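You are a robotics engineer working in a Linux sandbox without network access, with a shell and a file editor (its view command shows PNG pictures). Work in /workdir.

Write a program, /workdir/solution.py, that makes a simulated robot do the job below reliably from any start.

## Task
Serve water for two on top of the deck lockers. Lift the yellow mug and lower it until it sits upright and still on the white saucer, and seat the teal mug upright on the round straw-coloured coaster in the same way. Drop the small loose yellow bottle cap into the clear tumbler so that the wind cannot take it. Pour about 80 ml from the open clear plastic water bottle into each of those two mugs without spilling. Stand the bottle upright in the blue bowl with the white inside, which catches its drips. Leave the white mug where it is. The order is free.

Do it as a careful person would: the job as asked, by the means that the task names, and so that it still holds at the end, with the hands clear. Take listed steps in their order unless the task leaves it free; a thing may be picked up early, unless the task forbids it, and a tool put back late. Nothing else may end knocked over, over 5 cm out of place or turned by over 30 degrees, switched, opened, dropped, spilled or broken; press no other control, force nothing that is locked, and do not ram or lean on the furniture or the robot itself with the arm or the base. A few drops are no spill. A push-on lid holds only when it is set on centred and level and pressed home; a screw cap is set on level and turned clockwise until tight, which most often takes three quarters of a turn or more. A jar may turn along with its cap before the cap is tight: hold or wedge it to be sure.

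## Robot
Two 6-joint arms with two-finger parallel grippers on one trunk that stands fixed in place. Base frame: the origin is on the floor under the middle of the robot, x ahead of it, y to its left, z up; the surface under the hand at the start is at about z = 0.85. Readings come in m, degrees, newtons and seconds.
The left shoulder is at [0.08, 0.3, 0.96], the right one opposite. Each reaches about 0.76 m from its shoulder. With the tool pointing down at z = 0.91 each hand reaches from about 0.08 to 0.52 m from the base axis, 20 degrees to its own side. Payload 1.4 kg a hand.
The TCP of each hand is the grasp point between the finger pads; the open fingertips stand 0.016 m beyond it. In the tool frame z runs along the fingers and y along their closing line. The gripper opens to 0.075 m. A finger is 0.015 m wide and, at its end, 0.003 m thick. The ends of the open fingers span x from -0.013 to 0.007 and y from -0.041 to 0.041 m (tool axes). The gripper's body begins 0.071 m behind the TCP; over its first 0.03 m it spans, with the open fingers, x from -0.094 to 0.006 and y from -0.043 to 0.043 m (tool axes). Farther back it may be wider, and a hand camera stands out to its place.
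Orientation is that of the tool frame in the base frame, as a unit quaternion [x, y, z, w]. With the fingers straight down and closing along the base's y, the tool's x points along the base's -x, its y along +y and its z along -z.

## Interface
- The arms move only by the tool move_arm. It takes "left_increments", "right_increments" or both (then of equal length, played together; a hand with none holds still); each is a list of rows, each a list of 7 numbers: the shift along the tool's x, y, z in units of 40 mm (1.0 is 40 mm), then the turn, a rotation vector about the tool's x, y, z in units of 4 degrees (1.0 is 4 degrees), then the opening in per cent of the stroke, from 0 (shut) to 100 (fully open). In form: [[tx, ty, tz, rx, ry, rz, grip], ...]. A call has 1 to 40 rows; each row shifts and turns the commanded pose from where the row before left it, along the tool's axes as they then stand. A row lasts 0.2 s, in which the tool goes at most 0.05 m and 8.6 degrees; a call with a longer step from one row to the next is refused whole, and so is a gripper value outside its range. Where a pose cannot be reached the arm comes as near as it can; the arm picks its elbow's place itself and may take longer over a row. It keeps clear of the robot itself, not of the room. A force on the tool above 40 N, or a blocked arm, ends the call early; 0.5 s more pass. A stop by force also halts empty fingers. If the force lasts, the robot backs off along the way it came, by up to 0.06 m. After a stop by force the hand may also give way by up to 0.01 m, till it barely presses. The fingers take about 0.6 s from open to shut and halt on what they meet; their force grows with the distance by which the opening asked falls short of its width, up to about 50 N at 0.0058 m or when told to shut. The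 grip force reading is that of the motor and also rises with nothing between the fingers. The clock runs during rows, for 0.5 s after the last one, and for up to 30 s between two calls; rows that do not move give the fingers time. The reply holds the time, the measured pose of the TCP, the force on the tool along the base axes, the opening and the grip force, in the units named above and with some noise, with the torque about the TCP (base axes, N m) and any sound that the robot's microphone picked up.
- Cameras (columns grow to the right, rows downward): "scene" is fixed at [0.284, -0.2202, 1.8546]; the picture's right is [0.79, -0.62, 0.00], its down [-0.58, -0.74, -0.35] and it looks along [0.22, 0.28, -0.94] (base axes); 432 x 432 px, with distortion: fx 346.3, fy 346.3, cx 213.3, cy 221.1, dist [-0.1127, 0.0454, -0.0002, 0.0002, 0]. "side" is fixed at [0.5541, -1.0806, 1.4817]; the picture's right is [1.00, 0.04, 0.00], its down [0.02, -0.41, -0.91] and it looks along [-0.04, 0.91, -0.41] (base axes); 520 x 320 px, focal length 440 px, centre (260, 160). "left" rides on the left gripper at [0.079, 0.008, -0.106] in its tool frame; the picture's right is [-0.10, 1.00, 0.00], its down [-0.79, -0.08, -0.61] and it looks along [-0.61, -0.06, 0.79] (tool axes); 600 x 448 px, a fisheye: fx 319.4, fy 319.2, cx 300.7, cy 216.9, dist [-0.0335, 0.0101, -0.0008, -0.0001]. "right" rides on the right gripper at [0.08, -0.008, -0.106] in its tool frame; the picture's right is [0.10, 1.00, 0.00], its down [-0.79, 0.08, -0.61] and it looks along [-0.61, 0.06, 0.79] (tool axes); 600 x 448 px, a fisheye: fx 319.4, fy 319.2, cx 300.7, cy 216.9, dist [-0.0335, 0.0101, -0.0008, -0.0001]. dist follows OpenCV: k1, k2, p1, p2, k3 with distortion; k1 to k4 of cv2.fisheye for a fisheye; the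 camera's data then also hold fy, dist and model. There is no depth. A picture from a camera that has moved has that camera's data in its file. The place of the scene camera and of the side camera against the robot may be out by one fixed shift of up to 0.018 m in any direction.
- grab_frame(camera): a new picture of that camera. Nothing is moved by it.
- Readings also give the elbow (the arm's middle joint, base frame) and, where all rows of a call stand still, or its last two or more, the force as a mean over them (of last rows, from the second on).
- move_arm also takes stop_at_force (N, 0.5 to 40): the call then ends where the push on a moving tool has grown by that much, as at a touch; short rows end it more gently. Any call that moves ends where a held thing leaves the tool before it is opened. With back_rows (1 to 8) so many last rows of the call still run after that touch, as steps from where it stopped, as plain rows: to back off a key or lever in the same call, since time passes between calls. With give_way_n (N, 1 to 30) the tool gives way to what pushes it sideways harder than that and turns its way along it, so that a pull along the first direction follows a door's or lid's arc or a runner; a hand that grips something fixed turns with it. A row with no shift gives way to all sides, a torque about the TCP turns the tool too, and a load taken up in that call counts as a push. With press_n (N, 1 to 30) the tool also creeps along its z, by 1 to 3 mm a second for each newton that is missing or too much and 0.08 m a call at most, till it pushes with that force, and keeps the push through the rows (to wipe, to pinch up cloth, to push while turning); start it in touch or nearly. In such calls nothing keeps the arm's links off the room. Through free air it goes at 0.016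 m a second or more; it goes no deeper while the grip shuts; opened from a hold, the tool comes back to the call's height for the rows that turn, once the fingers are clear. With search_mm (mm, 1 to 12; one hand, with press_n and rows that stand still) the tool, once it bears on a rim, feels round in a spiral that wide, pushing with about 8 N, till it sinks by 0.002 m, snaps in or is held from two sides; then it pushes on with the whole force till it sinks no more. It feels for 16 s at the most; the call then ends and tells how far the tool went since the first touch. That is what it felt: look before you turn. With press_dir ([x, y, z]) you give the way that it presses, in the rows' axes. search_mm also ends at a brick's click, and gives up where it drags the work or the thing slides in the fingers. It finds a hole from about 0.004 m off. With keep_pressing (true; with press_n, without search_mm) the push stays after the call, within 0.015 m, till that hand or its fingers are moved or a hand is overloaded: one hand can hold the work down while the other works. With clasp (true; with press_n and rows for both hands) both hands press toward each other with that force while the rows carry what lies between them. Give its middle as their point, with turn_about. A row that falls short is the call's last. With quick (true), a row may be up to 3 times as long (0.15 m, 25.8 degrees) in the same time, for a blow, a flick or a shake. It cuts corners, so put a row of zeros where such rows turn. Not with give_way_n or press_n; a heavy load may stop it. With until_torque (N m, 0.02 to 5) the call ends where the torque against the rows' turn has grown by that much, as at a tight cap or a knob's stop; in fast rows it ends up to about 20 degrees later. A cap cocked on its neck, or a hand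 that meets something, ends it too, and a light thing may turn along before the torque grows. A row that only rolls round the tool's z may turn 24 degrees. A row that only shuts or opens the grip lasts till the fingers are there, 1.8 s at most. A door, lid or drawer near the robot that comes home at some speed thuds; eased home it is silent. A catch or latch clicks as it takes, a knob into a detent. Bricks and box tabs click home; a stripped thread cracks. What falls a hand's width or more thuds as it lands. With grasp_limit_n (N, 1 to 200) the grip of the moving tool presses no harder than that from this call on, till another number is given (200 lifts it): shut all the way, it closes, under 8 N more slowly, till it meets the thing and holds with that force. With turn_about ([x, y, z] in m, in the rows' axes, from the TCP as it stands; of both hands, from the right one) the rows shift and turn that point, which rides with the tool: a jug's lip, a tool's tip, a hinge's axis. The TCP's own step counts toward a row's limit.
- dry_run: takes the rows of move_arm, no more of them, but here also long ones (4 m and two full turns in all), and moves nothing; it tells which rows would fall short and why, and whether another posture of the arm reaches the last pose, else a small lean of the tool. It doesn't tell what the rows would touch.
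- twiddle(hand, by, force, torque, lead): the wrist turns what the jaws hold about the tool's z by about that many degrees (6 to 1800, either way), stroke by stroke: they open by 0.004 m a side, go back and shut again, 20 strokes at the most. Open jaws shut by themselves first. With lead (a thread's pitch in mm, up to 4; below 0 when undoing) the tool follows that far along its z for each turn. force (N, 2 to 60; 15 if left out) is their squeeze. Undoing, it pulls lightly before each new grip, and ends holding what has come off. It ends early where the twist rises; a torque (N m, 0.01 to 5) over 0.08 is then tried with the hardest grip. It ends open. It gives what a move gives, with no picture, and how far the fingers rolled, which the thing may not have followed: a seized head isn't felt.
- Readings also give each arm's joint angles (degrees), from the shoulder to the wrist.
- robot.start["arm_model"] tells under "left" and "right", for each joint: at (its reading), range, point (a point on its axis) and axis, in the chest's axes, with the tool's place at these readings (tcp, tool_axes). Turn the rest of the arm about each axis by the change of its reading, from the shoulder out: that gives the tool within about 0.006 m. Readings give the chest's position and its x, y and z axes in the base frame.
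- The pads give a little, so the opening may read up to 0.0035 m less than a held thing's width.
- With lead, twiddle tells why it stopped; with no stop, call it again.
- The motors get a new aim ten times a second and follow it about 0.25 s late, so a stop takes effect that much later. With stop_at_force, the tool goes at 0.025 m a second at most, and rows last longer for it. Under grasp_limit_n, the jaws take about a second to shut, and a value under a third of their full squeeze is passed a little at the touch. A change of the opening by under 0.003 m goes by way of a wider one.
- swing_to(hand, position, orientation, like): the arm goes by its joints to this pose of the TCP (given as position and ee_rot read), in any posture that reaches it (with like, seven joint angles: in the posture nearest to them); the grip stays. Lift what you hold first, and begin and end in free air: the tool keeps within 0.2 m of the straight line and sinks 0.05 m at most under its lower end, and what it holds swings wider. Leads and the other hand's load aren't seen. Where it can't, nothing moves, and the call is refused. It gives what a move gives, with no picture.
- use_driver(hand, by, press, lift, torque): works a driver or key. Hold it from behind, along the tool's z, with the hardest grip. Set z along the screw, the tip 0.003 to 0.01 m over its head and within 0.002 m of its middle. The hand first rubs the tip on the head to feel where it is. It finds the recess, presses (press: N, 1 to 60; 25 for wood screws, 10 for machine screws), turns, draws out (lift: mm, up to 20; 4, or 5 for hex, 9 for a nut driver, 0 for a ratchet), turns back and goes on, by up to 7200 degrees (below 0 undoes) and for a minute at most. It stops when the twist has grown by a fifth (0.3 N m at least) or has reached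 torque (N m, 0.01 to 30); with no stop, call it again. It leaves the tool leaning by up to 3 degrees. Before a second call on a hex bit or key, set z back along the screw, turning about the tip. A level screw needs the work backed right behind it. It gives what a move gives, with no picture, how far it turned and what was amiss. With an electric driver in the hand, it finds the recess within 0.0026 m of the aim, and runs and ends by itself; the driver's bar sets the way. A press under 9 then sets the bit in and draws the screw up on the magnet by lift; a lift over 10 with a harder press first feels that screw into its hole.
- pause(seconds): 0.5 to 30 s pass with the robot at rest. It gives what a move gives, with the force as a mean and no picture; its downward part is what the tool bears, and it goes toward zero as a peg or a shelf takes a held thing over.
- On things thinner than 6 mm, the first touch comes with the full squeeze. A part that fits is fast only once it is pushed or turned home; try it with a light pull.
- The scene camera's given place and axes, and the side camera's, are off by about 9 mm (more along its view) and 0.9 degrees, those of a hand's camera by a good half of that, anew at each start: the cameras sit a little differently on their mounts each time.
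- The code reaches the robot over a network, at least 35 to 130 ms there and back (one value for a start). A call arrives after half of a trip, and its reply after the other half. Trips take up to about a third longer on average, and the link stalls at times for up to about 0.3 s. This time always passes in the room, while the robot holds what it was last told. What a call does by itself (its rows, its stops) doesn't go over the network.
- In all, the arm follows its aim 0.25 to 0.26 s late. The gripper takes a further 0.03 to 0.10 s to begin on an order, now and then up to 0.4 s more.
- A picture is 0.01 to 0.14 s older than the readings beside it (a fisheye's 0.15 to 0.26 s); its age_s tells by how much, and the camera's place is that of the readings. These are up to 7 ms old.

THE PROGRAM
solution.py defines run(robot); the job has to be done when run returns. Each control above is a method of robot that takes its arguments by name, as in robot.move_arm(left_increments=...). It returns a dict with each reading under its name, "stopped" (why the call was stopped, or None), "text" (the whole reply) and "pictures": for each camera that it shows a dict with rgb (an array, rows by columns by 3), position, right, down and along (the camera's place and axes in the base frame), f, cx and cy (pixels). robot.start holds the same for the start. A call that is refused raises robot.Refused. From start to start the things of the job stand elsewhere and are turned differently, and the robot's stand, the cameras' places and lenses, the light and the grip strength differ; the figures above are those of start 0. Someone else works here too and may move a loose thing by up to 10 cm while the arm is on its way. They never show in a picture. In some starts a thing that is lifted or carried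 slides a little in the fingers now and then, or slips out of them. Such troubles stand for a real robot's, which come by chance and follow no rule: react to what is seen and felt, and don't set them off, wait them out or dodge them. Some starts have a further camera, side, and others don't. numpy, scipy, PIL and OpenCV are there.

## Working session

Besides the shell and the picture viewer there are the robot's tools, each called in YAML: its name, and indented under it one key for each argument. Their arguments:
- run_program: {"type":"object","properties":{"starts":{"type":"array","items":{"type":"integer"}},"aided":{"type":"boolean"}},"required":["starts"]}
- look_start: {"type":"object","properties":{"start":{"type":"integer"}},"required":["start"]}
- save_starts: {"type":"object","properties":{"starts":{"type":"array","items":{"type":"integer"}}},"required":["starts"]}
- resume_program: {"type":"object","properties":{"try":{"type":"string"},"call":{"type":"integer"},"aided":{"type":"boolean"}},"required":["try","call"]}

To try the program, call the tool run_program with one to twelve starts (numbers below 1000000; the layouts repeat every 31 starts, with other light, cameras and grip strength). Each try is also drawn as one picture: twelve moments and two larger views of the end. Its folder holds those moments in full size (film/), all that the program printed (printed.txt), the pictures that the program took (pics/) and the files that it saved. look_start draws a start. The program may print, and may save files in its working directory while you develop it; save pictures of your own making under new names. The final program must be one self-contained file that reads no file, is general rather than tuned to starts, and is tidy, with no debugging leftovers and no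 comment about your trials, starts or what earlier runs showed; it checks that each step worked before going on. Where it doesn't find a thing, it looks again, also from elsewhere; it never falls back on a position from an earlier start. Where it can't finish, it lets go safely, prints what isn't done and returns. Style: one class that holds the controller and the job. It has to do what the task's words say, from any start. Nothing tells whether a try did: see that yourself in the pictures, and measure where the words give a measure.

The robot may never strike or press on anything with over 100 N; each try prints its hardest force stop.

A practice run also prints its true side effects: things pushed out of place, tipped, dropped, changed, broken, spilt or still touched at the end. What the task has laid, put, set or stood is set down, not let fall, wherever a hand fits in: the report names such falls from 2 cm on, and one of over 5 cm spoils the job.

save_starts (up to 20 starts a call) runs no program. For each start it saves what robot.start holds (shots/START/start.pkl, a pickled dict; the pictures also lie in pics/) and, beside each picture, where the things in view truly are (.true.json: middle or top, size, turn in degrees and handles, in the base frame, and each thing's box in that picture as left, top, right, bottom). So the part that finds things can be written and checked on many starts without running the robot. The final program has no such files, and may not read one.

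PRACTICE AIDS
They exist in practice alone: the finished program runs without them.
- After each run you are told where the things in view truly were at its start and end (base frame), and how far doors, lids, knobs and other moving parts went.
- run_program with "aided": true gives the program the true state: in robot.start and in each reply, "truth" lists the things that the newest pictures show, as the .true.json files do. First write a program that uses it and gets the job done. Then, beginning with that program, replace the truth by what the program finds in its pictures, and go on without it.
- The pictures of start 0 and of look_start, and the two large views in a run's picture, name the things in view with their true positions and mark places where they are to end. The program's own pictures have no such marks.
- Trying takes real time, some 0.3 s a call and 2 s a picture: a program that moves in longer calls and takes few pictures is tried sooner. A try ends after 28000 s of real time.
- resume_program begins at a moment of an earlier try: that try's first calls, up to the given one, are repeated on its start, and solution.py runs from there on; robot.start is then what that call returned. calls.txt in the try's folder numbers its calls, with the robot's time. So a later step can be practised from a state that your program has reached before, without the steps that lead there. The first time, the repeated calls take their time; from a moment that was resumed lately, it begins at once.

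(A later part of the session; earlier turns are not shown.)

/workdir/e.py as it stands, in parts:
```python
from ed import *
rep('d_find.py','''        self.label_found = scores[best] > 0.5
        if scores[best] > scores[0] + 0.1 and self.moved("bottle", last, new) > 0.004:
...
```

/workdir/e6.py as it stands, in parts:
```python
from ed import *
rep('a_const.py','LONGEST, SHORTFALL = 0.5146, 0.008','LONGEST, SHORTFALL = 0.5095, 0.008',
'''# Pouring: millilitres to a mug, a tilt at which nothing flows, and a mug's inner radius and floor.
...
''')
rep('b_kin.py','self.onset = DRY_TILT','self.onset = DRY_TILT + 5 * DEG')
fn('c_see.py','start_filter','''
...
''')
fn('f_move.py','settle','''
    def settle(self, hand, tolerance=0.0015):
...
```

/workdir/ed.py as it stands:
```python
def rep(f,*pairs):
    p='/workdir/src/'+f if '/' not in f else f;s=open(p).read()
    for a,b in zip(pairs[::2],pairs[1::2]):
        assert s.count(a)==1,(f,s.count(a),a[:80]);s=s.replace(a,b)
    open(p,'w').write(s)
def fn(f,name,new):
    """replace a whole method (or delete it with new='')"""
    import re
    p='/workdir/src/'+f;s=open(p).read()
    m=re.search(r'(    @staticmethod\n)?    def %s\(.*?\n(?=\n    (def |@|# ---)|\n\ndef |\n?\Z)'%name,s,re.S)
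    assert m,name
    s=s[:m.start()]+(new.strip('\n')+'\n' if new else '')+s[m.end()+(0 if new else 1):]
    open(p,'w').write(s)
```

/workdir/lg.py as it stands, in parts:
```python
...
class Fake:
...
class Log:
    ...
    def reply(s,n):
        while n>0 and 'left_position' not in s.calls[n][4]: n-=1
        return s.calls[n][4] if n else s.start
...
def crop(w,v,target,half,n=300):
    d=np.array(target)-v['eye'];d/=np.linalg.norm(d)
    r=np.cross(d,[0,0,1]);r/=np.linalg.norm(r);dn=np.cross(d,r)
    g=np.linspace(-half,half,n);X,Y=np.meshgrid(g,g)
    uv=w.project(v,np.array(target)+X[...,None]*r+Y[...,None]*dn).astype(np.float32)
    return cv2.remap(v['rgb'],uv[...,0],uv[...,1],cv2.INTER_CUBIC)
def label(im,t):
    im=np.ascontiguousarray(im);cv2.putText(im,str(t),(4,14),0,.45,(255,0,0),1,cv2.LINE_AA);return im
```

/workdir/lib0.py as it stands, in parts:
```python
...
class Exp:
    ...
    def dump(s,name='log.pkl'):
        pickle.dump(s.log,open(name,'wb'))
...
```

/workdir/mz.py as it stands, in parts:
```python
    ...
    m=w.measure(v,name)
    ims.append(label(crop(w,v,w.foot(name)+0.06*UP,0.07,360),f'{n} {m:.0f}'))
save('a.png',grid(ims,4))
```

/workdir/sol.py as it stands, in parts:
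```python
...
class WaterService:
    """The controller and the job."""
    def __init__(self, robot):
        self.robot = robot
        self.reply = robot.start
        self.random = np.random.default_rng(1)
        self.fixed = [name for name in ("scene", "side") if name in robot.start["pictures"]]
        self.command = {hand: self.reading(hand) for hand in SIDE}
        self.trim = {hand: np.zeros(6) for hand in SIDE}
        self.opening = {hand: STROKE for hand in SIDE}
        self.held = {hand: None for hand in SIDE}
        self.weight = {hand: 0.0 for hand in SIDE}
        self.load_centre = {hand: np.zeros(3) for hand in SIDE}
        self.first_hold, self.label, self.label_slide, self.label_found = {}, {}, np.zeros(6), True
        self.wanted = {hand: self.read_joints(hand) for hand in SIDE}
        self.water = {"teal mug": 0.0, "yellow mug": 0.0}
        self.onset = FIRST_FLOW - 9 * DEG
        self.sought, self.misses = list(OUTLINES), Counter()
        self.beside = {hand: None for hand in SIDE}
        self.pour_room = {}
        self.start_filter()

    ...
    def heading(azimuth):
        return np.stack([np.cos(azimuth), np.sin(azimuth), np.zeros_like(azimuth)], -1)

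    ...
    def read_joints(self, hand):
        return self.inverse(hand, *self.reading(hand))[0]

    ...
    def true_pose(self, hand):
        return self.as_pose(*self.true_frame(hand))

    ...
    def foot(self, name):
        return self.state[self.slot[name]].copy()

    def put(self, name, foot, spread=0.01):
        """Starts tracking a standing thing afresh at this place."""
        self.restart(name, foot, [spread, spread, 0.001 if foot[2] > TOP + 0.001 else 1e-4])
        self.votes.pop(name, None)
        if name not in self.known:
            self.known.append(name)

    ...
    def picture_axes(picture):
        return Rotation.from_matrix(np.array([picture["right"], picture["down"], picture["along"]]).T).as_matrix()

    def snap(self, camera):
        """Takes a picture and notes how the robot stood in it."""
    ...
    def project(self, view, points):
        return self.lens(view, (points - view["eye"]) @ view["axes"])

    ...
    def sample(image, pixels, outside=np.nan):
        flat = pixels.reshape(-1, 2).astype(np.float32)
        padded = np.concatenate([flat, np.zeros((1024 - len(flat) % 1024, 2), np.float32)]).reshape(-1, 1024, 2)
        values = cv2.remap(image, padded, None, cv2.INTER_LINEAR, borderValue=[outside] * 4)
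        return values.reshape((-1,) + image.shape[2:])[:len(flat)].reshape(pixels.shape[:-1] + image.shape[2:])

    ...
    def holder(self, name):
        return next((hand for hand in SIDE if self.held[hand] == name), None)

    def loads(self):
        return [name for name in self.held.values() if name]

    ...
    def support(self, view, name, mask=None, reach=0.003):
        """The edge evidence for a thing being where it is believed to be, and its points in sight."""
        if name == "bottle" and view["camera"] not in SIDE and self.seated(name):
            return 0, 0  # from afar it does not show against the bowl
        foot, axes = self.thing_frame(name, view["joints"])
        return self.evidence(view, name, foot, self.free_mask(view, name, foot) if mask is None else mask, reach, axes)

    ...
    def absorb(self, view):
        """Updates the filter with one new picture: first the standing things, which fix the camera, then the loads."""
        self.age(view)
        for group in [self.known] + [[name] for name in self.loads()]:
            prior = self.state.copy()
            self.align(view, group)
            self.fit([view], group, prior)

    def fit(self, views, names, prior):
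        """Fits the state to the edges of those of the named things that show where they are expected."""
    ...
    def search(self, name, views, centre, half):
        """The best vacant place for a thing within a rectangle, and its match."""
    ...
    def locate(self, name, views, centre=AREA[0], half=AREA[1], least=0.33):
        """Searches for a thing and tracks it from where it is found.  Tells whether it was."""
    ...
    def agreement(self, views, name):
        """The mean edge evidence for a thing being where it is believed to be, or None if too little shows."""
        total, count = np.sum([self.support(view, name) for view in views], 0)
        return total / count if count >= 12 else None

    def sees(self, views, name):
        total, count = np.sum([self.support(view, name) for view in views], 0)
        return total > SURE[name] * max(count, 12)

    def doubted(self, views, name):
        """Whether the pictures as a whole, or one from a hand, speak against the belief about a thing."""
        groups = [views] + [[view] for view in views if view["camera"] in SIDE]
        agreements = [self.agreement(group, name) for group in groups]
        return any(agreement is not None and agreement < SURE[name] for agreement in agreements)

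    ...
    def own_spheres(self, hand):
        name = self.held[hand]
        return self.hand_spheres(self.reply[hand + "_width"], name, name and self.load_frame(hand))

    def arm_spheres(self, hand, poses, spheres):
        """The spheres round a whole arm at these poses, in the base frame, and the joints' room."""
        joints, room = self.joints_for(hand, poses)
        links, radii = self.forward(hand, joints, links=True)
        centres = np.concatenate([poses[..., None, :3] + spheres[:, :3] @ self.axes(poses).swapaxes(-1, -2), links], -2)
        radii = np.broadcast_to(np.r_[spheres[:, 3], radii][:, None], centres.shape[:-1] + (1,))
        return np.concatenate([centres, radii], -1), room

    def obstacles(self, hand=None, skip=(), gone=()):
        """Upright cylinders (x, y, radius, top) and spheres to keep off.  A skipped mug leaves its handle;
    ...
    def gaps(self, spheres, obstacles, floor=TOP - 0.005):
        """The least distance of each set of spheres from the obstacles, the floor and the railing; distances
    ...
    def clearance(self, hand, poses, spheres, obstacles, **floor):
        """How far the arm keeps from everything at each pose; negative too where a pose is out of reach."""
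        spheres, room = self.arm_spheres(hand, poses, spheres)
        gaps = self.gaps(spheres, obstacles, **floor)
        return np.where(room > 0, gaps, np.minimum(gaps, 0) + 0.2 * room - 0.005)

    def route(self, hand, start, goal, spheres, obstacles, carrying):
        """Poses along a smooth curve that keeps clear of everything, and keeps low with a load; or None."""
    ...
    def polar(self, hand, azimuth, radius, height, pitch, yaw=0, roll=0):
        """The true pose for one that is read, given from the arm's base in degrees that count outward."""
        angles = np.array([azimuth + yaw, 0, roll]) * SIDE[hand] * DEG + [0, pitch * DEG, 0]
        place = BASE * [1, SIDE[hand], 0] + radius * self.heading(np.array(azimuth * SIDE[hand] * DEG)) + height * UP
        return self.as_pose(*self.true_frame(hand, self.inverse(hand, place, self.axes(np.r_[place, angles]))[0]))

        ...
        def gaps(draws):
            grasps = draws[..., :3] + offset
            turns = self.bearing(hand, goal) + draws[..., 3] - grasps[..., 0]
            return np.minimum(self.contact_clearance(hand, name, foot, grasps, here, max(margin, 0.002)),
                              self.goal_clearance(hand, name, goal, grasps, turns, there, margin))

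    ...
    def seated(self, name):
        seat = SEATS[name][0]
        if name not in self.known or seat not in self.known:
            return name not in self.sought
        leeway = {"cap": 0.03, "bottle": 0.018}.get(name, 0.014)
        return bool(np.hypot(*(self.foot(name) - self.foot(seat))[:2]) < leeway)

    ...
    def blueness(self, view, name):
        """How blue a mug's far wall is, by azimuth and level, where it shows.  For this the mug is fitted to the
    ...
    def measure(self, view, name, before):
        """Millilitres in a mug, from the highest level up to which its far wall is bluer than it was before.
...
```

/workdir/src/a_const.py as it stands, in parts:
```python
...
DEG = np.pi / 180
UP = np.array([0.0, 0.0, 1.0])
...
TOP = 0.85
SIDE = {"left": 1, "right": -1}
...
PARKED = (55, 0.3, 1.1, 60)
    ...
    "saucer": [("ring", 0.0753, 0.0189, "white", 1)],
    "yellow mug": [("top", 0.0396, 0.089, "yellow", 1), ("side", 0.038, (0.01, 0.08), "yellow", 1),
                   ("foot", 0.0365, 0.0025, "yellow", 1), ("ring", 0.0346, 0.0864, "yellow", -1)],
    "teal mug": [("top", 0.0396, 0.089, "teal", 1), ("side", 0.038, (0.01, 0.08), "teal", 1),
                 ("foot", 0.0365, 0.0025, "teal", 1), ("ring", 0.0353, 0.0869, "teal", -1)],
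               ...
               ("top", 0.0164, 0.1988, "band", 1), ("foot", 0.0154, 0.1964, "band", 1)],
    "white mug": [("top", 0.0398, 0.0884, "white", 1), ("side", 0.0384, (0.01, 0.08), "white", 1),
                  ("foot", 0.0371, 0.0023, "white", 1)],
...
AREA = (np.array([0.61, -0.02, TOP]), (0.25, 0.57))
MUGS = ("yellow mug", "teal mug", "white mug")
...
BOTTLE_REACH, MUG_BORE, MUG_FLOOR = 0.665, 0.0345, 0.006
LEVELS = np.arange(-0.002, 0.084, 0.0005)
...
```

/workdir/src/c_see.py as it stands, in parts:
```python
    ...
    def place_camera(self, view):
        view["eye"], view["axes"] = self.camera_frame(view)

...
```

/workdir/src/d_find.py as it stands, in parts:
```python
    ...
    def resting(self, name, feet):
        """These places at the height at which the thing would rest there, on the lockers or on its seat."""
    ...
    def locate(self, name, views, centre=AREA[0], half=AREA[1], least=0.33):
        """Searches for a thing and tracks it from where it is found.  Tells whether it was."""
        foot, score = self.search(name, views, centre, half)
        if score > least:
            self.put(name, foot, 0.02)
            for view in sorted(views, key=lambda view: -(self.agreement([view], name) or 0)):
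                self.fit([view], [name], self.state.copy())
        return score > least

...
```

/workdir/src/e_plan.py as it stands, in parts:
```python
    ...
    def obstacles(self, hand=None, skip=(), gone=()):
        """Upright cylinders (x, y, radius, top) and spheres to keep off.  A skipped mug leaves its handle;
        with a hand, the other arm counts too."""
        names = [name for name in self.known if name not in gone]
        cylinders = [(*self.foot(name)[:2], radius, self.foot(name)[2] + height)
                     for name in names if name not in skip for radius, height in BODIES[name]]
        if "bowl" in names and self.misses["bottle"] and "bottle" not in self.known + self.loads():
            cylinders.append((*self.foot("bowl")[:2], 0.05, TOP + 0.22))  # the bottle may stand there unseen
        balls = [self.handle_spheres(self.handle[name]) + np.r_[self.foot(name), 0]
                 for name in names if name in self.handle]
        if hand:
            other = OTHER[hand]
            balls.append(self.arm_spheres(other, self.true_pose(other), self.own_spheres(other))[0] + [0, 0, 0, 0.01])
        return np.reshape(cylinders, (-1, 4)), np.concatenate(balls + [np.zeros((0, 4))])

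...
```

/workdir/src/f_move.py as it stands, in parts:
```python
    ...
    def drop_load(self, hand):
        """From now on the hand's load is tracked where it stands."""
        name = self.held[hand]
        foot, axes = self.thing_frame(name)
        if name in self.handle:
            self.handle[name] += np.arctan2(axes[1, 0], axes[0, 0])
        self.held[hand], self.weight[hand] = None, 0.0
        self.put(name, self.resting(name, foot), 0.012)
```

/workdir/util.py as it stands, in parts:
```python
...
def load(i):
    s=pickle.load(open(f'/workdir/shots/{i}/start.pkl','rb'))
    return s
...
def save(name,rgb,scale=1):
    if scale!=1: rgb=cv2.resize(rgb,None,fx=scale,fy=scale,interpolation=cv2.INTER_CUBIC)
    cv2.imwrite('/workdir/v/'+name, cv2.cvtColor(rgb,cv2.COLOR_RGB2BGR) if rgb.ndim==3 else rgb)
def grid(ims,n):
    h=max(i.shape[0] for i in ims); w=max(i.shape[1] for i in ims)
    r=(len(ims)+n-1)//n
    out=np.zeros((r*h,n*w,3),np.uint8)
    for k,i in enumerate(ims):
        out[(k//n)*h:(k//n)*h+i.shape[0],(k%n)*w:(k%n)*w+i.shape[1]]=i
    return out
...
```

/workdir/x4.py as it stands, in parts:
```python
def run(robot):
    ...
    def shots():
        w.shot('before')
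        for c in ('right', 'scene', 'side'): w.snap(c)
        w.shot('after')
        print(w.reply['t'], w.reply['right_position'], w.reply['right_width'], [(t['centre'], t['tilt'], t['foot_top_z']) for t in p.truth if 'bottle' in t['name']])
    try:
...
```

View /workdir/v/a.png

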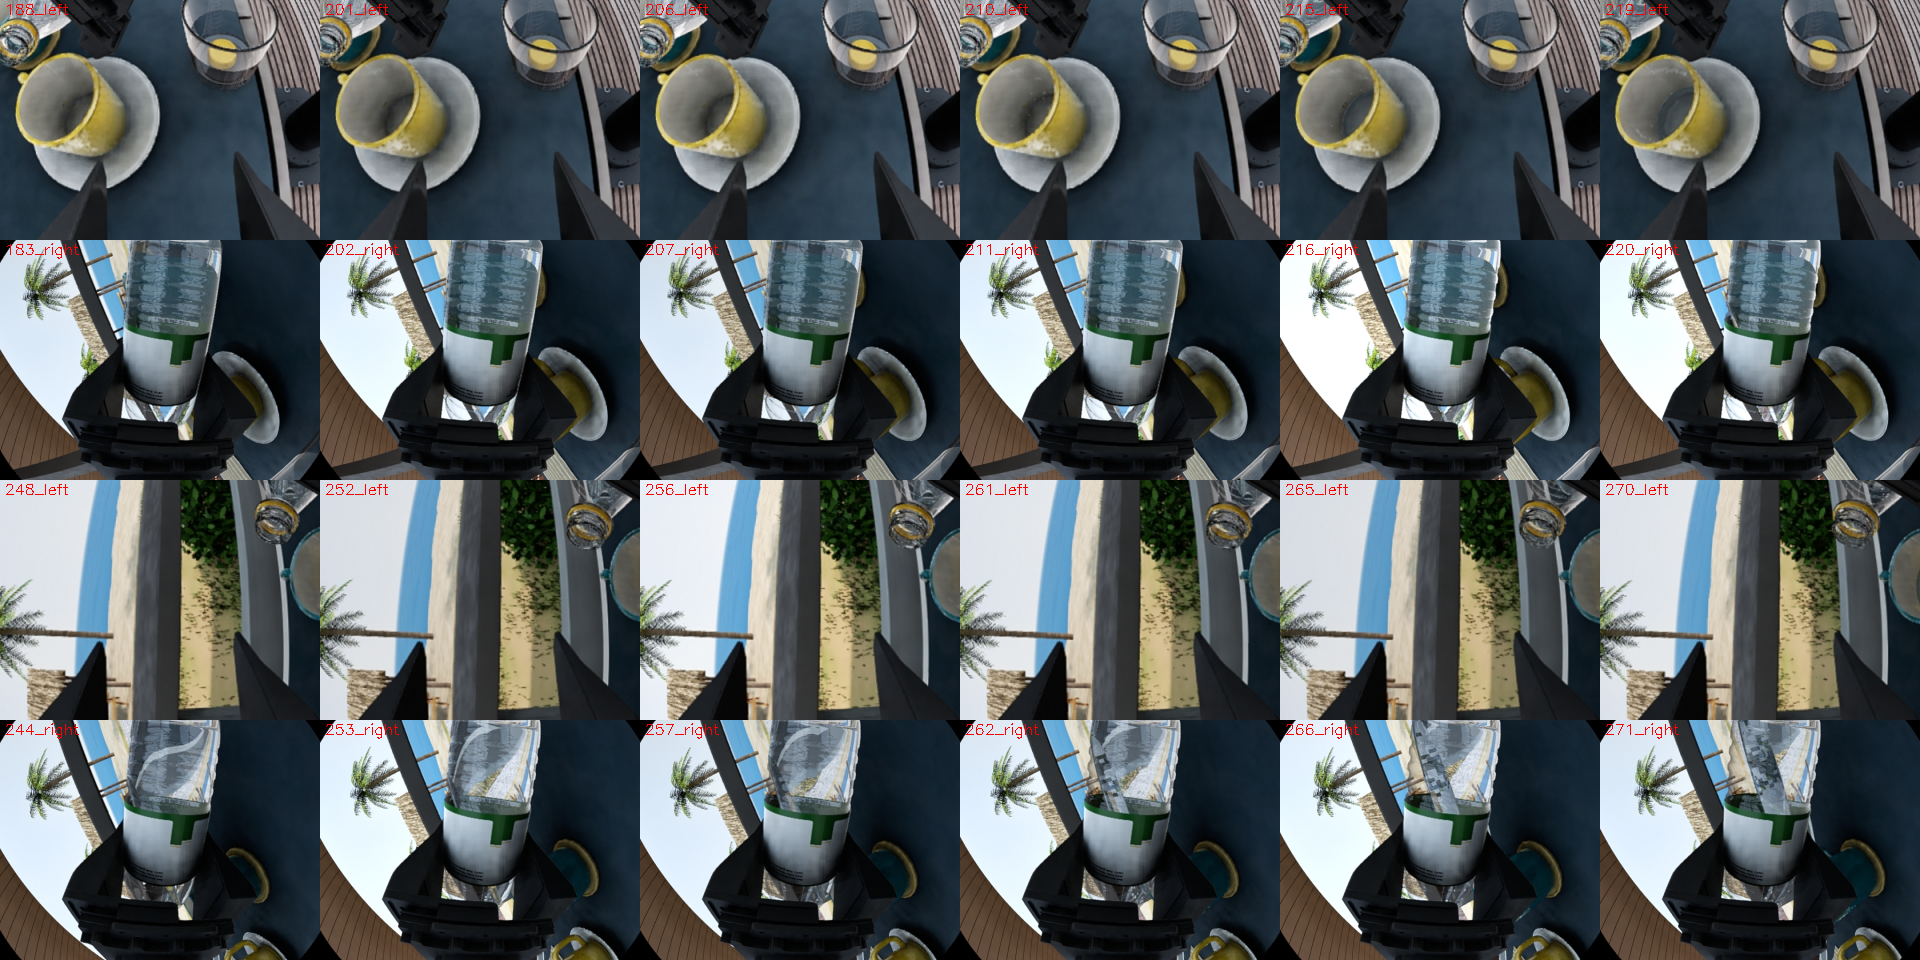

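```bash
cd /workdir && cat > cl.py <<'E'
"""views from the pictures of a clean run"""
from lg import *
import json,os
def ctl(start):
    st=pickle.load(open(f'shots/{start}/start.pkl','rb')); return WaterService(Fake(st))
def pic(run,n):
    p={k:(np.array(v) if isinstance(v,list) else v) for k,v in json.load(open(f'runs/{run}/pics/{n}.json')).items()}
    p['rgb']=np.ascontiguousarray(cv2.imread(f'runs/{run}/pics/{n}.png')[...,::-1]); return p
def stand(w,run,n):
    h=n.split('_')[1]; p=pic(run,n); A=w.picture_axes(p)@w.mount[h][1].T
    w.reply=dict(w.reply,**{h+'_position':p['position']-A@w.mount[h][0],h+'_ee_rot':Rotation.from_matrix(A).as_quat()})
def view(w,run,n):
    c=n.split('_')[1]
    if c in SIDE: stand(w,run,n)
    w.robot.next={'pictures':{c:pic(run,n)}}; return w.snap(c)
E
cat > q5.py <<'E'
from cl import *
run='030_start1025'; w=ctl(1025); name='teal mug'
w.put('coaster',np.array([0.661,-0.046,TOP]),0.002); w.put(name,np.array([0.660,-0.045,TOP+0.005]),0.003)
w.put('saucer',np.array([0.562,0.1,TOP]),0.002); w.put('yellow mug',np.array([0.560,0.101,TOP+0.006]),0.003); w.put('tumbler',np.array([0.413,0.047,TOP]),0.002)
stand(w,run,'244_right'); v=view(w,run,'245_left'); w.absorb(v); w.absorb(v)
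v=view(w,run,'248_left'); w.absorb(v); print(w.agreement([v],name)); b=w.blueness(v,name)
ims=[crop(w,v,w.foot(name)+0.055*UP,0.06,300)]; ch=[]
col=lambda c:cv2.resize(np.uint8(np.clip(np.nan_to_num(c.T[::-1],nan=-1)*400+128,0,255))[...,None].repeat(3,-1),(300,300),interpolation=cv2.INTER_NEAREST)
ch.append(col(b))
for n in (252,256,261,265,270):
    v=view(w,run,f'{n}_left'); w.absorb(v); m=w.measure(v,name,b); c=w.blueness(v,name)-b
    c-=np.median(np.nan_to_num(c[:,LEVELS>0.04]))
    print(n,m,(np.median(np.nan_to_num(c),0)[::4]*100).round().astype(int))
    ims.append(label(crop(w,v,w.foot(name)+0.055*UP,0.06,300),f'{n} {m:.0f}')); ch.append(col(c))
d=v['eye']-w.foot(name)-0.088*UP; print('elev',np.degrees(np.arctan2(d[2],np.hypot(*d[:2]))),np.linalg.norm(d), 'lowest level',LEVELS[np.isfinite(b).mean(0)>0.5][0])
save('a.png',grid(ims+ch,6))
E
OMP_NUM_THREADS=1 python q5.py; sed -n 246,310p src/e_plan.py
```

```text
0.7556429823783979
252 13.874453918313568 [22 24 26 30 29 23 14  5  0  0  1  1  1  0  0 -1  0  0  0 -1  0  0 -1  0 -1 -1  0  0  0 -1  0  0  0  0  0  0  1  0  0  0  0  1  1]
256 43.50136662779182 [18 19 19 20 26 30 30 31 30 24 14  6  2  0  0 -1  0  0  0  0  0 -1 -1  0  0  0  0  1  1  0  0  0  0  0  0  0  0  0  0  0  0  0  0]
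261 26.447263041840618 [ 18  18  19  21  25  28  27  20  11   6   3   3   5   7   5  -4 -14 -20 -20 -18 -16 -12  -8  -4  -2  -1  -1   0   0   0   0   0   0   0   0   1   1   1   1   1   1   1   1]
265 38.96348739999637 [17 17 18 21 24 28 31 31 27 17  8  3  0 -3 -3 -2  0  2  5  6  3 -5 -9 -6 -3 -2 -1  0  0  0  0  0  0  0  1  1  1  1  1  1  1  1  1]
270 173.62288909436862 [15 14 14 18 21 26 29 30 31 30 26 17  8  3 -1 -3 -4 -5 -4 -5 -3  0  7 13 18 22 22 13  4  0 -1 -1 -1 -1 -1  0 -1 -1 -1 -1 -1  0 -1]
elev 52.83398364862999 0.21562546344478617 lowest level -0.002
    def plan_pour(self, name, foot, load, margin):
        """The best pour into a mug at this foot, a pose from which the left hand can watch it, and the spheres
        that the right arm then takes up; or None."""
        tilts, spheres = np.array([0, 14, 28, 42, 55, 66, 75, 84, 94]) * DEG, self.hand_spheres(0.06, "bottle", load)
        here = np.hypot(*(foot - self.foot(name))[:2]) < 0.03
        others = self.obstacles(skip=[name], gone=["bottle"] + [name] * (not here))
        radius, height = BODIES[name][0]
        obstacles = np.r_[others[0], [[foot[0], foot[1], radius, foot[2] + height]]], others[1]
        bearing = self.bearing("right", foot)

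        def pours(draws):
            return draws @ [[1, 1, 0], [0, 1, 0], [0, 0, 1]] + [bearing, bearing + np.pi / 2, 0]

        def gaps(draws):
            poses = self.pour_poses(load, foot, pours(draws), tilts)
            room = np.minimum(self.joints_for("right", poses + self.farther("right", foot, margin))[1], 0)
            room += np.minimum(BOTTLE_REACH - np.linalg.norm(poses[..., :2] - BASE[:2] * [1, -1], axis=-1), 0)
            return np.where(room < 0, 0.2 * room, self.clearance("right", poses, spheres, obstacles)).min(-1)

        def merit(draws):
            return 100 * np.minimum(gaps(draws), 0.016) - 25 * draws[:, 2] - draws[:, :2] ** 2 @ [0.2, 0.6]

        for least_yaw in np.array([-65, -30, 0]) * DEG:
            best = self.optimise(merit, [least_yaw, -45 * DEG, 0.035], [25 * DEG, 25 * DEG, 0.085], 360)[0]
            if gaps(best) < min(margin, 0.012):
                break
            arm = self.arm_spheres("right", self.pour_poses(load, foot, pours(best), tilts), spheres)[0]
            targets = foot + np.outer([0.07, 0.12 + best[2]], UP) - np.outer([0, 0.02], self.heading(pours(best)[1]))
            watch = self.plan_view("left", targets, (50, 56, 64), 0.22, arm, others, 0.012 + margin)
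            if watch is not None:
                return pours(best), watch, arm.reshape(-1, 4)
        return None

    def plan_view(self, hand, targets, elevations, distance, arm, obstacles, margin):
        """A pose whose camera sees the first of two targets from about this far and this high (least, best, most)
        and if it can the second, clear of and not blinded by the other arm's spheres at its poses; or None."""
        target, obstacles = targets[0], (obstacles[0], np.concatenate([obstacles[1], arm.reshape(-1, 4)]))

        def assess(draws):
            azimuth, elevation, reach, spin, across, up = np.moveaxis(draws, -1, 0)
            sight = self.turn(2, self.bearing(hand, target) + azimuth) @ self.turn(1, elevation + np.pi / 2)
            axes = sight @ self.turn(2, spin) @ self.turn(1, -across) @ self.turn(0, -up) @ self.mount[hand][1].T
            ray = -reach[..., None] * sight[..., 2]
            poses = self.as_pose(target + ray - axes @ self.mount[hand][0], axes)
            line = target + np.linspace(0.3, 1, 8)[:, None] * ray[..., None, :]
            blind = self.gaps(np.insert(line, 3, 0.0, -1), (np.zeros((0, 4)), arm[-1]))
            steep = 0.1 * (70 * DEG - poses[..., 4]) + 0.05
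            room = np.minimum(self.joints_for(hand, poses + self.farther(hand, target, 0.012))[1] - 2 * DEG, 0)
            gaps = self.clearance(hand, poses, self.hand_spheres(STROKE), obstacles)
            return poses, np.minimum(np.minimum(gaps, blind + 0.015), steep) + room

        def merit(draws):
            poses, gaps = assess(draws)
            local = np.einsum("ni,nij->nj", targets[1] - poses[:, :3], self.axes(poses)) - self.mount[hand][0]
            rays = self.unit(local @ self.mount[hand][1])
            astray = np.maximum(np.abs(rays[:, :2] + [0, 0.33]) - [0.58, 0.15], 0).sum(-1)
            return (60 * np.minimum(gaps, 0.045) - 8 * np.abs(draws[:, 2] - distance) - 6 * astray
                    - 3 * np.abs(draws[:, 1] - elevations[1] * DEG) - 0.5 * draws[:, 4] ** 2)

        best = self.optimise(merit, [-1.2, elevations[0] * DEG, 0.85 * distance, -0.6, -0.65, 0.26],
                             [1.2, elevations[2] * DEG, 1.5 * distance, 3.8, 0.65, 0.44], 900)[0]
        pose, gap = assess(best)
        return pose if gap > margin else None

    def free_spots(self, name, near):
```

View /workdir/v/a.png

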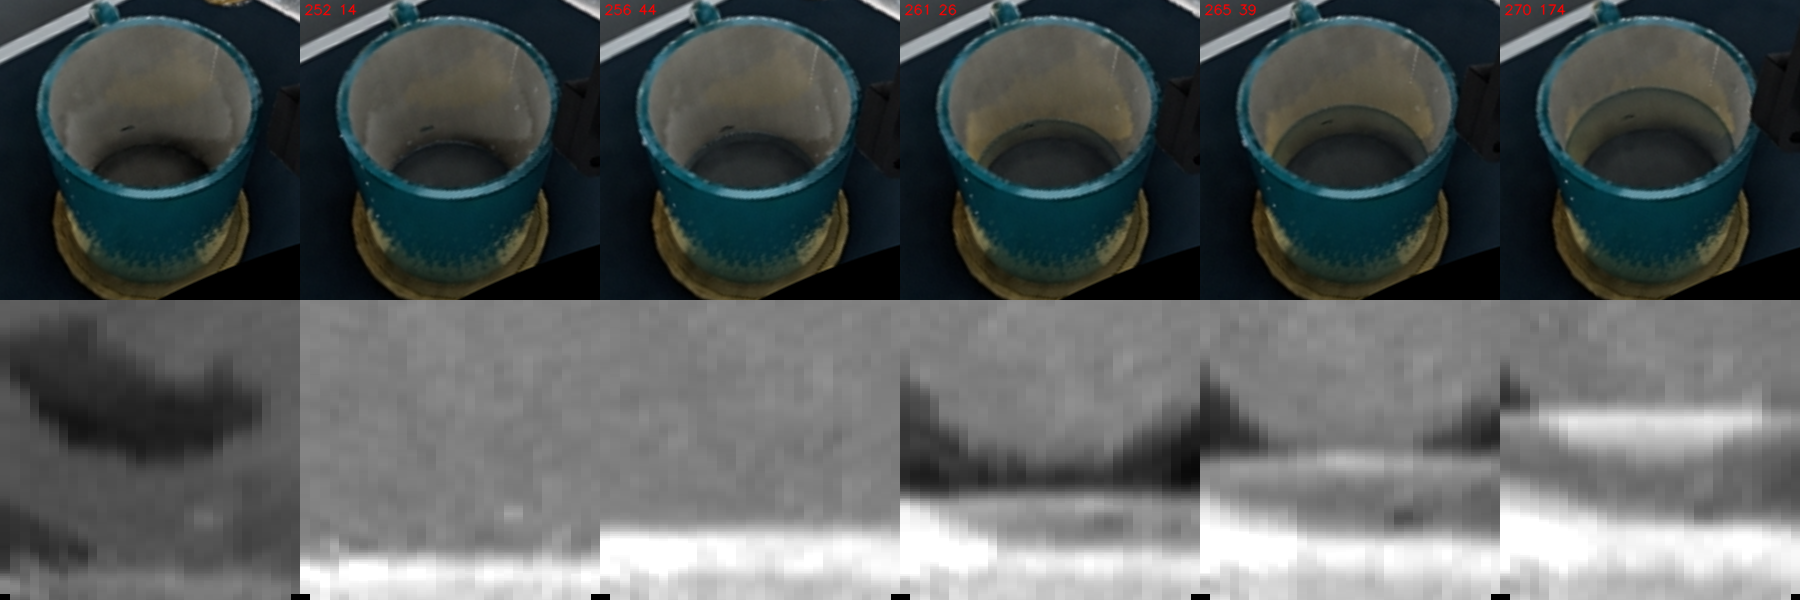

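```bash
cd /workdir && cat > ds.py <<'E'
from cl import *
def colours(w,v,name):
    v=dict(v); sl=w.slot[name]; b=(w.state.copy(),w.covariance.copy()); w.covariance[sl,sl]+=0.004**2*np.eye(3); w.fit([v],[name],b[0]); f=w.foot(name); w.state,w.covariance=b
    away=np.arctan2(*(f-v['eye'])[1::-1])+np.linspace(-45,45,31)*DEG
    P=f+MUG_BORE*w.heading(away)[:,None]+LEVELS[:,None]*UP; rays=v['eye']-P; c=P+rays*(0.088-LEVELS[:,None])/rays[...,2:]-f
    C=np.log(w.sample(cv2.GaussianBlur(v['image'],(0,0),0.8),w.project(v,P),0)+4)
    C[np.hypot(c[...,0],c[...,1])>=MUG_BORE-0.002]=np.nan
    return C,crop(w,v,f+0.055*UP,0.05,160)
out={}
for run in sys.argv[2:]:
    N=sorted(f[:-4] for f in os.listdir(f'runs/{run}/pics') if f.endswith('_left.png')); groups=[]; last=None
    for n in N:
        p=np.array(json.load(open(f'runs/{run}/pics/{n}.json'))['position'])
        if last is not None and np.linalg.norm(p-last)<0.002: groups[-1].append(n)
        else: groups.append([n])
        last=p
    for g in groups:
        if len(g)<5 or sum(os.path.exists(f'runs/{run}/pics/{int(n[:3])+1:03d}_right.png') for n in g)<3: continue
        w=ctl(1025); v=view(w,run,g[2]); cands=[]
        for name in MUGS[:2]:
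            f,s=w.search(name,[v],np.r_[v['eye'][:2],TOP],(0.21,0.21)); d=v['eye']-f-0.07*UP; e=np.degrees(np.arctan2(d[2],np.hypot(*d[:2])))
            cands.append((s-0.02*abs(e-56),name,f))
        s,name,f=max(cands,key=lambda c:c[0])
        if s<0.15: print('skip',run,g[0],s); continue
        w.put(name,f,0.01); w.covariance[w.slot[name],w.slot[name]]+=np.diag([0,0,0.005**2]); seq=[]
        for n in g[2:]:
            v=view(w,run,n); w.absorb(v)
            if not seq: w.absorb(v)
            seq.append((n,)+colours(w,v,name))
        out[run,g[0],name]=seq
pickle.dump(out,open(sys.argv[1],'wb')); print(len(out))
E
(OMP_NUM_THREADS=1 python ds.py ds0.pkl $(ls runs | grep '^030\|^029\|^026\|^025\|^024') > ds0.txt 2>&1 &)
cat > q6.py <<'E'
from cl import *
run='030_start1024'; w=ctl(1024)
for n,p in {'coaster':(0.748,-0.083,0),'tumbler':(0.506,0.153,0),'saucer':(0.702,0.095,0),'bowl':(0.486,-0.289,0),'bottle':(0.487,-0.288,0.007),'teal mug':(0.754,-0.086,0.005)}.items(): w.put(n,np.array(p)+TOP*UP,0.002)
stand(w,run,'357_right'); stand(w,run,'359_left')
V=[view(w,run,n) for n in ('358_scene','359_left')]
for v in V: w.absorb(v)
for n in ('yellow mug','white mug'): print(w.locate(n,V),w.foot(n)*1000)
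w.handle['teal mug']=-143*DEG
b=(w.state.copy(),w.covariance.copy())
stand(w,run,'306_right'); stand(w,run,'314_left'); P=[view(w,run,n) for n in ('314_left','315_right','311_scene','312_side')]
print('survey sees',w.sees(P,'bottle'),[w.support(v,'bottle') for v in P]); f,s=w.search('bottle',P,*AREA); print(f*1000,s)
for grp in (('322_right','323_scene','324_left'),('332_right','333_scene','334_left'),('357_right','358_scene','359_left')):
    stand(w,run,grp[2]); P=[view(w,run,n) for n in grp]; print(w.doubted(P,'bottle'),[w.support(v,'bottle') for v in P])
w.state,w.covariance=b
w.reply['right_width']=0.04; s0=w.true_pose('right'); print(s0[:3]*1000,np.degrees(s0[3:]),np.degrees(w.read_joints('right')))
bot=w.obstacles(gone=[n for n in w.known if n!='bottle'])
pickle.dump({k:v for k,v in w.__dict__.items() if k!='robot'},open('w1024.pkl','wb'))
for seed in range(8):
    w.random=np.random.default_rng(seed); P=w.route('right',s0,w.polar('right',*PARKED),w.own_spheres('right'),w.obstacles('right'),False)
    if P is None: print(None); continue
    S=w.arm_spheres('right',P,w.own_spheres('right'))[0]; g=w.gaps(S[...,None,:],bot,floor=0); k=np.unravel_index(g[3:].argmin(),g[3:].shape)
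    print(seed,(g.min(1)[:48:3]*1000).round().astype(int),k,g.shape[1],(w.clearance('right',P,w.own_spheres('right'),w.obstacles('right'))[0]*1000))
E
OMP_NUM_THREADS=1 python q6.py 2>&1 | cut -c1-220
```

```text
True [635.8 -20.  850. ]
True [ 734.2 -421.4  850. ]
survey sees False [(np.float32(0.40051213), np.int64(42)), (np.float32(0.0), np.int64(0)), (0, 0), (0, 0)]
[ 834. -532.  850.] 0.2414356464689428
False [(np.float32(0.0), np.int64(0)), (0, 0), (np.float32(0.0), np.int64(0))]
False [(np.float32(0.0), np.int64(0)), (0, 0), (np.float32(0.0), np.int64(0))]
False [(np.float32(0.0), np.int64(0)), (0, 0), (np.float32(0.0), np.int64(0))]
[ 748.9 -129.2  953.7] [ 8.9 25.1  2.6] [14.9 65.6 32.1 17.5 -5.4  5.1]
0 [47 54 60 64 70 73 79 74 62 53 48 41 35 40 47 43] (np.int64(46), np.int64(0)) 29 0.7544318214058876
1 [47 55 64 76 86 86 74 66 61 59 53 48 46 42 38 35] (np.int64(43), np.int64(7)) 29 0.7544318214058876
2 [47 49 55 63 73 86 88 75 62 46 39 44 46 36 32 43] (np.int64(38), np.int64(0)) 29 0.7544318214058876
3 [ 47  53  61  70  81  93 103  93  82  74  68  58  52  53  48  46] (np.int64(45), np.int64(0)) 29 0.7544318214058876
4 [47 60 73 88 83 71 63 52 42 37 38 45 55 46 38 32] (np.int64(46), np.int64(0)) 29 0.7544318214058876
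5 [47 56 67 75 81 83 88 85 83 78 66 55 49 50 47 42] (np.int64(44), np.int64(5)) 29 0.7544318214058876
6 [47 44 47 54 65 80 87 82 71 65 65 63 56 47 38 42] (np.int64(39), np.int64(5)) 29 0.7544318214058876
7 [47 62 72 77 86 82 73 55 40 33 32 30 33 46 63 72] (np.int64(31), np.int64(5)) 29 0.7544318214058876
```

```bash
cd /workdir && cat > q7.py <<'E'
from cl import *
run='030_start1024'; w=ctl(1024); w.__dict__.update(pickle.load(open('w1024.pkl','rb')))
w.reply['right_width']=0.007
for grp in (('280_right','281_scene'),('302_right','303_scene','304_side'),('306_right','307_scene','308_left','309_side'),('314_left','315_right','316_scene','317_side'),('322_right','323_scene','324_left'),('326_right','327_scene','328_left'),('357_right','358_scene','359_left')):
    for n in grp:
        if n[4:] in SIDE: stand(w,run,n)
    P=[view(w,run,n) for n in grp]
    for v in P: w.absorb(v)
    for v in P: w.place_camera(v)
    print(grp[0],w.foot('bottle')*1000,w.doubted(P,'bottle'),[np.array(w.support(v,'bottle')) for v in P],[(f*1000,round(float(s),2)) for f,s in (w.search('bottle',P,w.foot('bottle'),(0.13,0.13)),w.search('bottle',P,*AREA))])
    if grp[0]=='314_left': save('a.png',grid([crop(w,P[0],w.foot('bottle')+0.1*UP,0.2,400),cv2.resize(P[0]['rgb'],(400,400)),cv2.resize(pic(run,'308_left')['rgb'],(400,400)),cv2.resize(pic(run,'324_left')['rgb'],(400,400))],4))
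E
OMP_NUM_THREADS=1 python q7.py 2>&1 | sed 's/array//g' | cut -c1-260; awk '$2>505 && $2<545 {printf "%s:%s%s ", $1,$2,substr($4,1,1)}' runs/030_start1024/calls.txt; cat ds0.txt; sed -n 398,440p src/c_see.py
```

```text
280_right [ 487. -288.  857.] False [([0., 0.]), ([0, 0])] [(([ 385., -166.,  850.]), 0.18), (([ 446., -522.,  850.]), 0.34)]
302_right [ 487. -288.  857.] False [([0., 0.]), ([0, 0]), ([0, 0])] [(([ 595., -210.,  850.]), 0.21), (([ 686., -512.,  850.]), 0.22)]
306_right [ 487. -288.  857.] False [([0., 0.]), ([0, 0]), ([0., 0.]), ([0, 0])] [(([ 497., -288.,  857.]), 0.23), (([ 696., -526.,  850.]), 0.22)]
314_left [ 487. -288.  857.] True [([ 1.4, 44. ]), ([0., 0.]), ([0, 0]), ([0, 0])] [(([ 497., -288.,  857.]), 0.25), (([ 802., -578.,  850.]), 0.4)]
322_right [ 487. -288.  857.] False [([0., 0.]), ([0, 0]), ([0., 0.])] [(([ 517., -278.,  857.]), 0.17), (([ 450., -524.,  850.]), 0.34)]
326_right [ 487. -288.  857.] False [([0., 0.]), ([0, 0]), ([0., 0.])] [(([ 517., -276.,  857.]), 0.17), (([ 450., -516.,  850.]), 0.34)]
357_right [ 487. -288.  857.] False [([0., 0.]), ([0, 0]), ([0., 0.])] [(([ 517., -280.,  857.]), 0.16), (([ 450., -524.,  850.]), 0.34)]
310:506.0m 311:507.0m 312:508.6m 313:509.6m 314:510.7m 315:510.8g 316:510.9g 317:511.1g 318:513.2m 319:514.3m 320:515.4m 321:516.4m 322:519.4m 323:521.0m 324:523.1m 325:523.2g 326:523.3g 327:523.5g 328:529.2m 329:532.9m 330:533.0g 331:533.1g 332:533.7g 333:536.0m 334:536.1g 335:536.4g 336:536.7g 337:538.6m 338:539.6m 339:541.5m 340:542.5m 341:542.6g 342:542.9g 343:543.1g Traceback (most recent call last):
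  File "/workdir/ds.py", line 11, in <module>
    N=sorted(f[:-4] for f in os.listdir(f'runs/{run}/pics') if f.endswith('_left.png')); groups=[]; last=None
                             ~~~~~~~~~~^^^^^^^^^^^^^^^^^^^^
FileNotFoundError: [Errno 2] No such file or directory: 'runs/024_start106/pics'
    def fit(self, views, names, prior):
        """Fits the state to the edges of those of the named things that show where they are expected."""
        information, sights = np.linalg.inv(self.covariance), []
        for view in views:
            self.place_camera(view)
            for name, mask in self.masks(view, names).items():
                total, count = self.support(view, name, mask, 0.004)
                if count >= 8 and total >= SURE[name] * count:
                    sights.append((view, name, mask, self.twists(view, [name])[name]))
        if not sights:
            self.state = prior.copy()
        for widest in (7, 4, 3, 2, 2) * bool(sights):
            blocks = []
            for view, name, mask, twist in sights:
                self.place_camera(view)
                width = widest if view["camera"] in SIDE else min(widest, 3)
                points, gradients, misses, weights = self.edge_rows(view, name, width, mask)
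                design = np.c_[gradients, np.cross(points - view["eye"], gradients)] @ twist
                blocks.append((design, misses, weights, np.full(len(misses), width)))
            step, normal = self.robust_step(*map(np.concatenate, zip(*blocks)), information, self.state - prior)
            self.state += step
            self.covariance = np.linalg.inv((normal + normal.T) / 2)
        for view in views:
            self.place_camera(view)

    def calibrate_mount(self, view):
        """Finds where a hand's camera sits, from the edges of the open fingers.  Tells whether it worked."""
        hand = view["camera"]
        position, axes = self.true_frame(hand, view["joints"][hand])
        opening, steps = view["widths"][hand], np.linspace(0, 1, 4, endpoint=False)[:, None]
        points = (FINGER_EDGES[:, :-1, None] + steps * np.diff(FINGER_EDGES, axis=1)[:, :, None]).reshape(-1, 3)
        tangents = np.repeat(np.diff(FINGER_EDGES, axis=1), len(steps), 1).reshape(-1, 3)
        outward = np.repeat([[0, -1, 0], [0, 1, 0]], len(points) // 2, 0)
        points = position + self.both_fingers(points, opening) @ axes.T
        tangents, outward = (self.both_fingers(vectors, 0) @ axes.T for vectors in (tangents, outward))
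        dark, nominal = -self.channel(view, "red"), self.mount[hand][0].copy()
        shifts = self.random.normal(0, 0.006, (4000, 1, 3))
        inner, outer = (self.sample(dark, self.project(view, points + k * outward - shifts @ axes.T))
                        for k in (-0.002, 0.002))
        self.mount[hand][0] = nominal + shifts[np.nan_to_num(np.tanh(inner - outer)).sum(-1).argmax(), 0]
        for width in (5, 3, 2, 2):
            self.place_camera(view)
            _, gradients, misses = self.find_edges(view, points, tangents, outward, dark, width)
```

View /workdir/v/a.png

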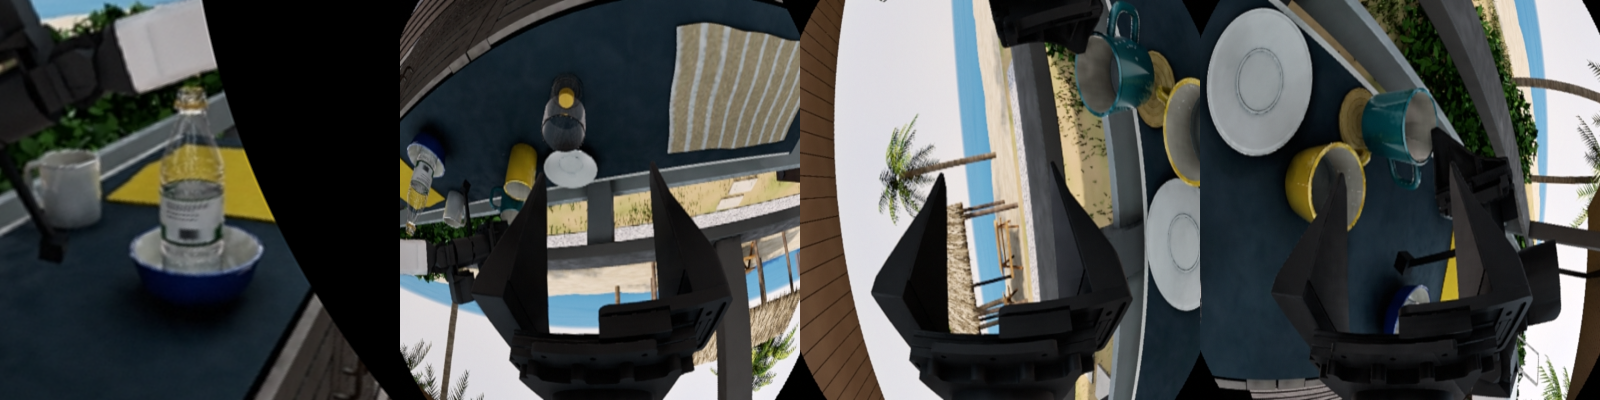

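```bash
cd /workdir && R=$(ls -d runs/*/pics | cut -d/ -f2 | grep '^030\|^029\|^026\|^025'); echo $R | wc -w; (OMP_NUM_THREADS=1 python ds.py ds0.pkl $(echo "$R" | awk 'NR%2') > ds0.txt 2>&1 &); (OMP_NUM_THREADS=1 python ds.py ds1.pkl $(echo "$R" | awk 'NR%2==0') > ds1.txt 2>&1 &)
python - <<'E'
from ed import *
rep('d_find.py','''        """Searches for a thing and tracks it from where it is found.  Tells whether it was."""
        foot, score = self.search(name, views, centre, half)
''','''        """Searches for a thing and tracks it from where it is found.  Tells whether it was.  It takes a better
        match to believe that a thing has gone far, or that the bottle has left the bowl."""
        foot, score = self.search(name, views, centre, half)
        far = name in self.known and np.linalg.norm(foot - self.foot(name)) > 0.14
        least += 0.15 * (far or name == "bottle" and self.stowed and foot[2] == TOP)
''')
rep('a_const.py','''        self.pour_room = {}
''','''        self.pour_room, self.stowed = {}, False
''')
rep('f_move.py','''        self.put(name, self.resting(name, foot), 0.012)
''','''        self.put(name, self.resting(name, foot), 0.012)
        if name == "bottle":
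            self.stowed = self.seated(name)
''')
rep('e_plan.py','''        if "bowl" in names and self.misses["bottle"] and "bottle" not in self.known + self.loads():
''','''        unsure = not self.seated("bottle") if self.stowed else self.misses["bottle"] and "bottle" not in self.known
        if unsure and "bowl" in names and not self.holder("bottle"):
''')
E
sleep 100; cat ds0.txt ds1.txt
```

```text
24
skip 029_start1012 231_left 0.1427032587300871
skip 030_start1020 245_left -0.09767181214972465
22
skip 030_start1021 222_left 0.031481692928438054
skip 030_start1023 213_left -0.21020828146625747
skip 030_start1027 121_left 0.08444048146250421
21
Traceback (most recent call last):
  File "<stdin>", line 10, in <module>
  File "/workdir/ed.py", line 4, in rep
    assert s.count(a)==1,(f,s.count(a),a[:80]);s=s.replace(a,b)
           ^^^^^^^^^^^^^
AssertionError: ('a_const.py', 0, '        self.pour_room = {}\n')
```

```bash
cd /workdir && python - <<'E'
from ed import *
rep('b_kin.py','''        self.pour_room = {}
''','''        self.pour_room, self.stowed = {}, False
''')
rep('f_move.py','''        self.put(name, self.resting(name, foot), 0.012)
''','''        self.put(name, self.resting(name, foot), 0.012)
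        if name == "bottle":
            self.stowed = self.seated(name)
''')
rep('e_plan.py','''        if "bowl" in names and self.misses["bottle"] and "bottle" not in self.known + self.loads():
''','''        unsure = not self.seated("bottle") if self.stowed else self.misses["bottle"] and "bottle" not in self.known
        if unsure and "bowl" in names and not self.holder("bottle"):
''')
E
cat > q8.py <<'E'
from cl import *
D={**pickle.load(open('ds0.pkl','rb')),**pickle.load(open('ds1.pkl','rb'))}
ML=lambda z:(z-MUG_FLOOR)*np.pi*MUG_BORE**2*1e6
levels=LEVELS[3:-3]
def old(C,B):
    c=(C-B)@[-1,0,1.]; c-=np.median(np.nan_to_num(c[:,LEVELS>0.04]))
    steps=np.median(np.nan_to_num(c[:,:-6]-c[:,6:]),axis=0); wet=np.median(np.nan_to_num(c[:,:-6]),axis=0)>0.1
    strong=levels[wet&(steps>max(0.05,0.45*steps.max()))]
    if not len(strong): return 0
    w=np.maximum(steps-0.04,0)*(np.abs(levels-strong[-1]+0.002)<0.004); return ML(levels@w/w.sum())
if __name__=='__main__':
  rows=[];dry=[];above=[]
  for k in sorted(D):
    s=D[k]; B=s[0][1]
    for n,C,im in s[1:]:
        m=old(C,B)
        if k[0]=='030_start1025' and n[:3] in('261','265'): m={'261':84,'265':122}[n[:3]]
        st=lambda c,q:np.percentile(np.nan_to_num(c[:,:-6]-c[:,6:]),q,axis=0)
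        F=np.array([st((C-B)@[-1,0,1.],50),st((C-B)@[-1,0,1.],20),st(C@[-1,0,1.],20),st((C-B)@[-1,0,0.],20),st(C@[-1,0,0.],20)])
        if m>5: rows.append(np.r_[m,F[:,np.abs(ML(levels)-m)<5].max(1)*100])
        sel=(ML(levels)>m+16)&(levels<0.078) if m>5 else levels<0.078
        (above if m>5 else dry).append((F[:,sel].max(1)*100,k[0][-4:],n,ML(levels[sel][F[1,sel].argmax()])))
  R=np.array(rows)
  for lo,hi in ((5,25),(25,50),(50,200)):
    r=R[(R[:,0]>lo)&(R[:,0]<=hi)]; print(lo,hi,len(r),'min',r[:,1:].min(0),'10%',np.percentile(r[:,1:],10,axis=0),'med',np.median(r[:,1:],0),'max',r[:,1:].max(0))
  for t,A in (('dry',dry),('above',above)):
    print(t,len(A),np.max([a[0] for a in A],0))
    for a in sorted(A,key=lambda a:-a[0][1])[:5]: print('   ',*a)
  print(R[[abs(r[0]-84)<1e-9 or abs(r[0]-122)<1e-9 for r in R]])
E
OMP_NUM_THREADS=1 python q8.py; ls v/*208* wv* ag*.pkl 2>/dev/null | head; ls runs/025_start208
```

```text
ag0.pkl
ag1.pkl
wv.py
calls.txt
film.png
log.txt
printed.txt
solution.pyTraceback (most recent call last):
  File "/workdir/q8.py", line 22, in <module>
    (above if m>5 else dry).append((F[:,sel].max(1)*100,k[0][-4:],n,ML(levels[sel][F[1,sel].argmax()])))
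                                    ~~~~~~~~~~~~^^^
    return umr_maximum(a, axis, None, out, keepdims, initial, where)
ValueError: zero-size array to reduction operation maximum which has no identity
```

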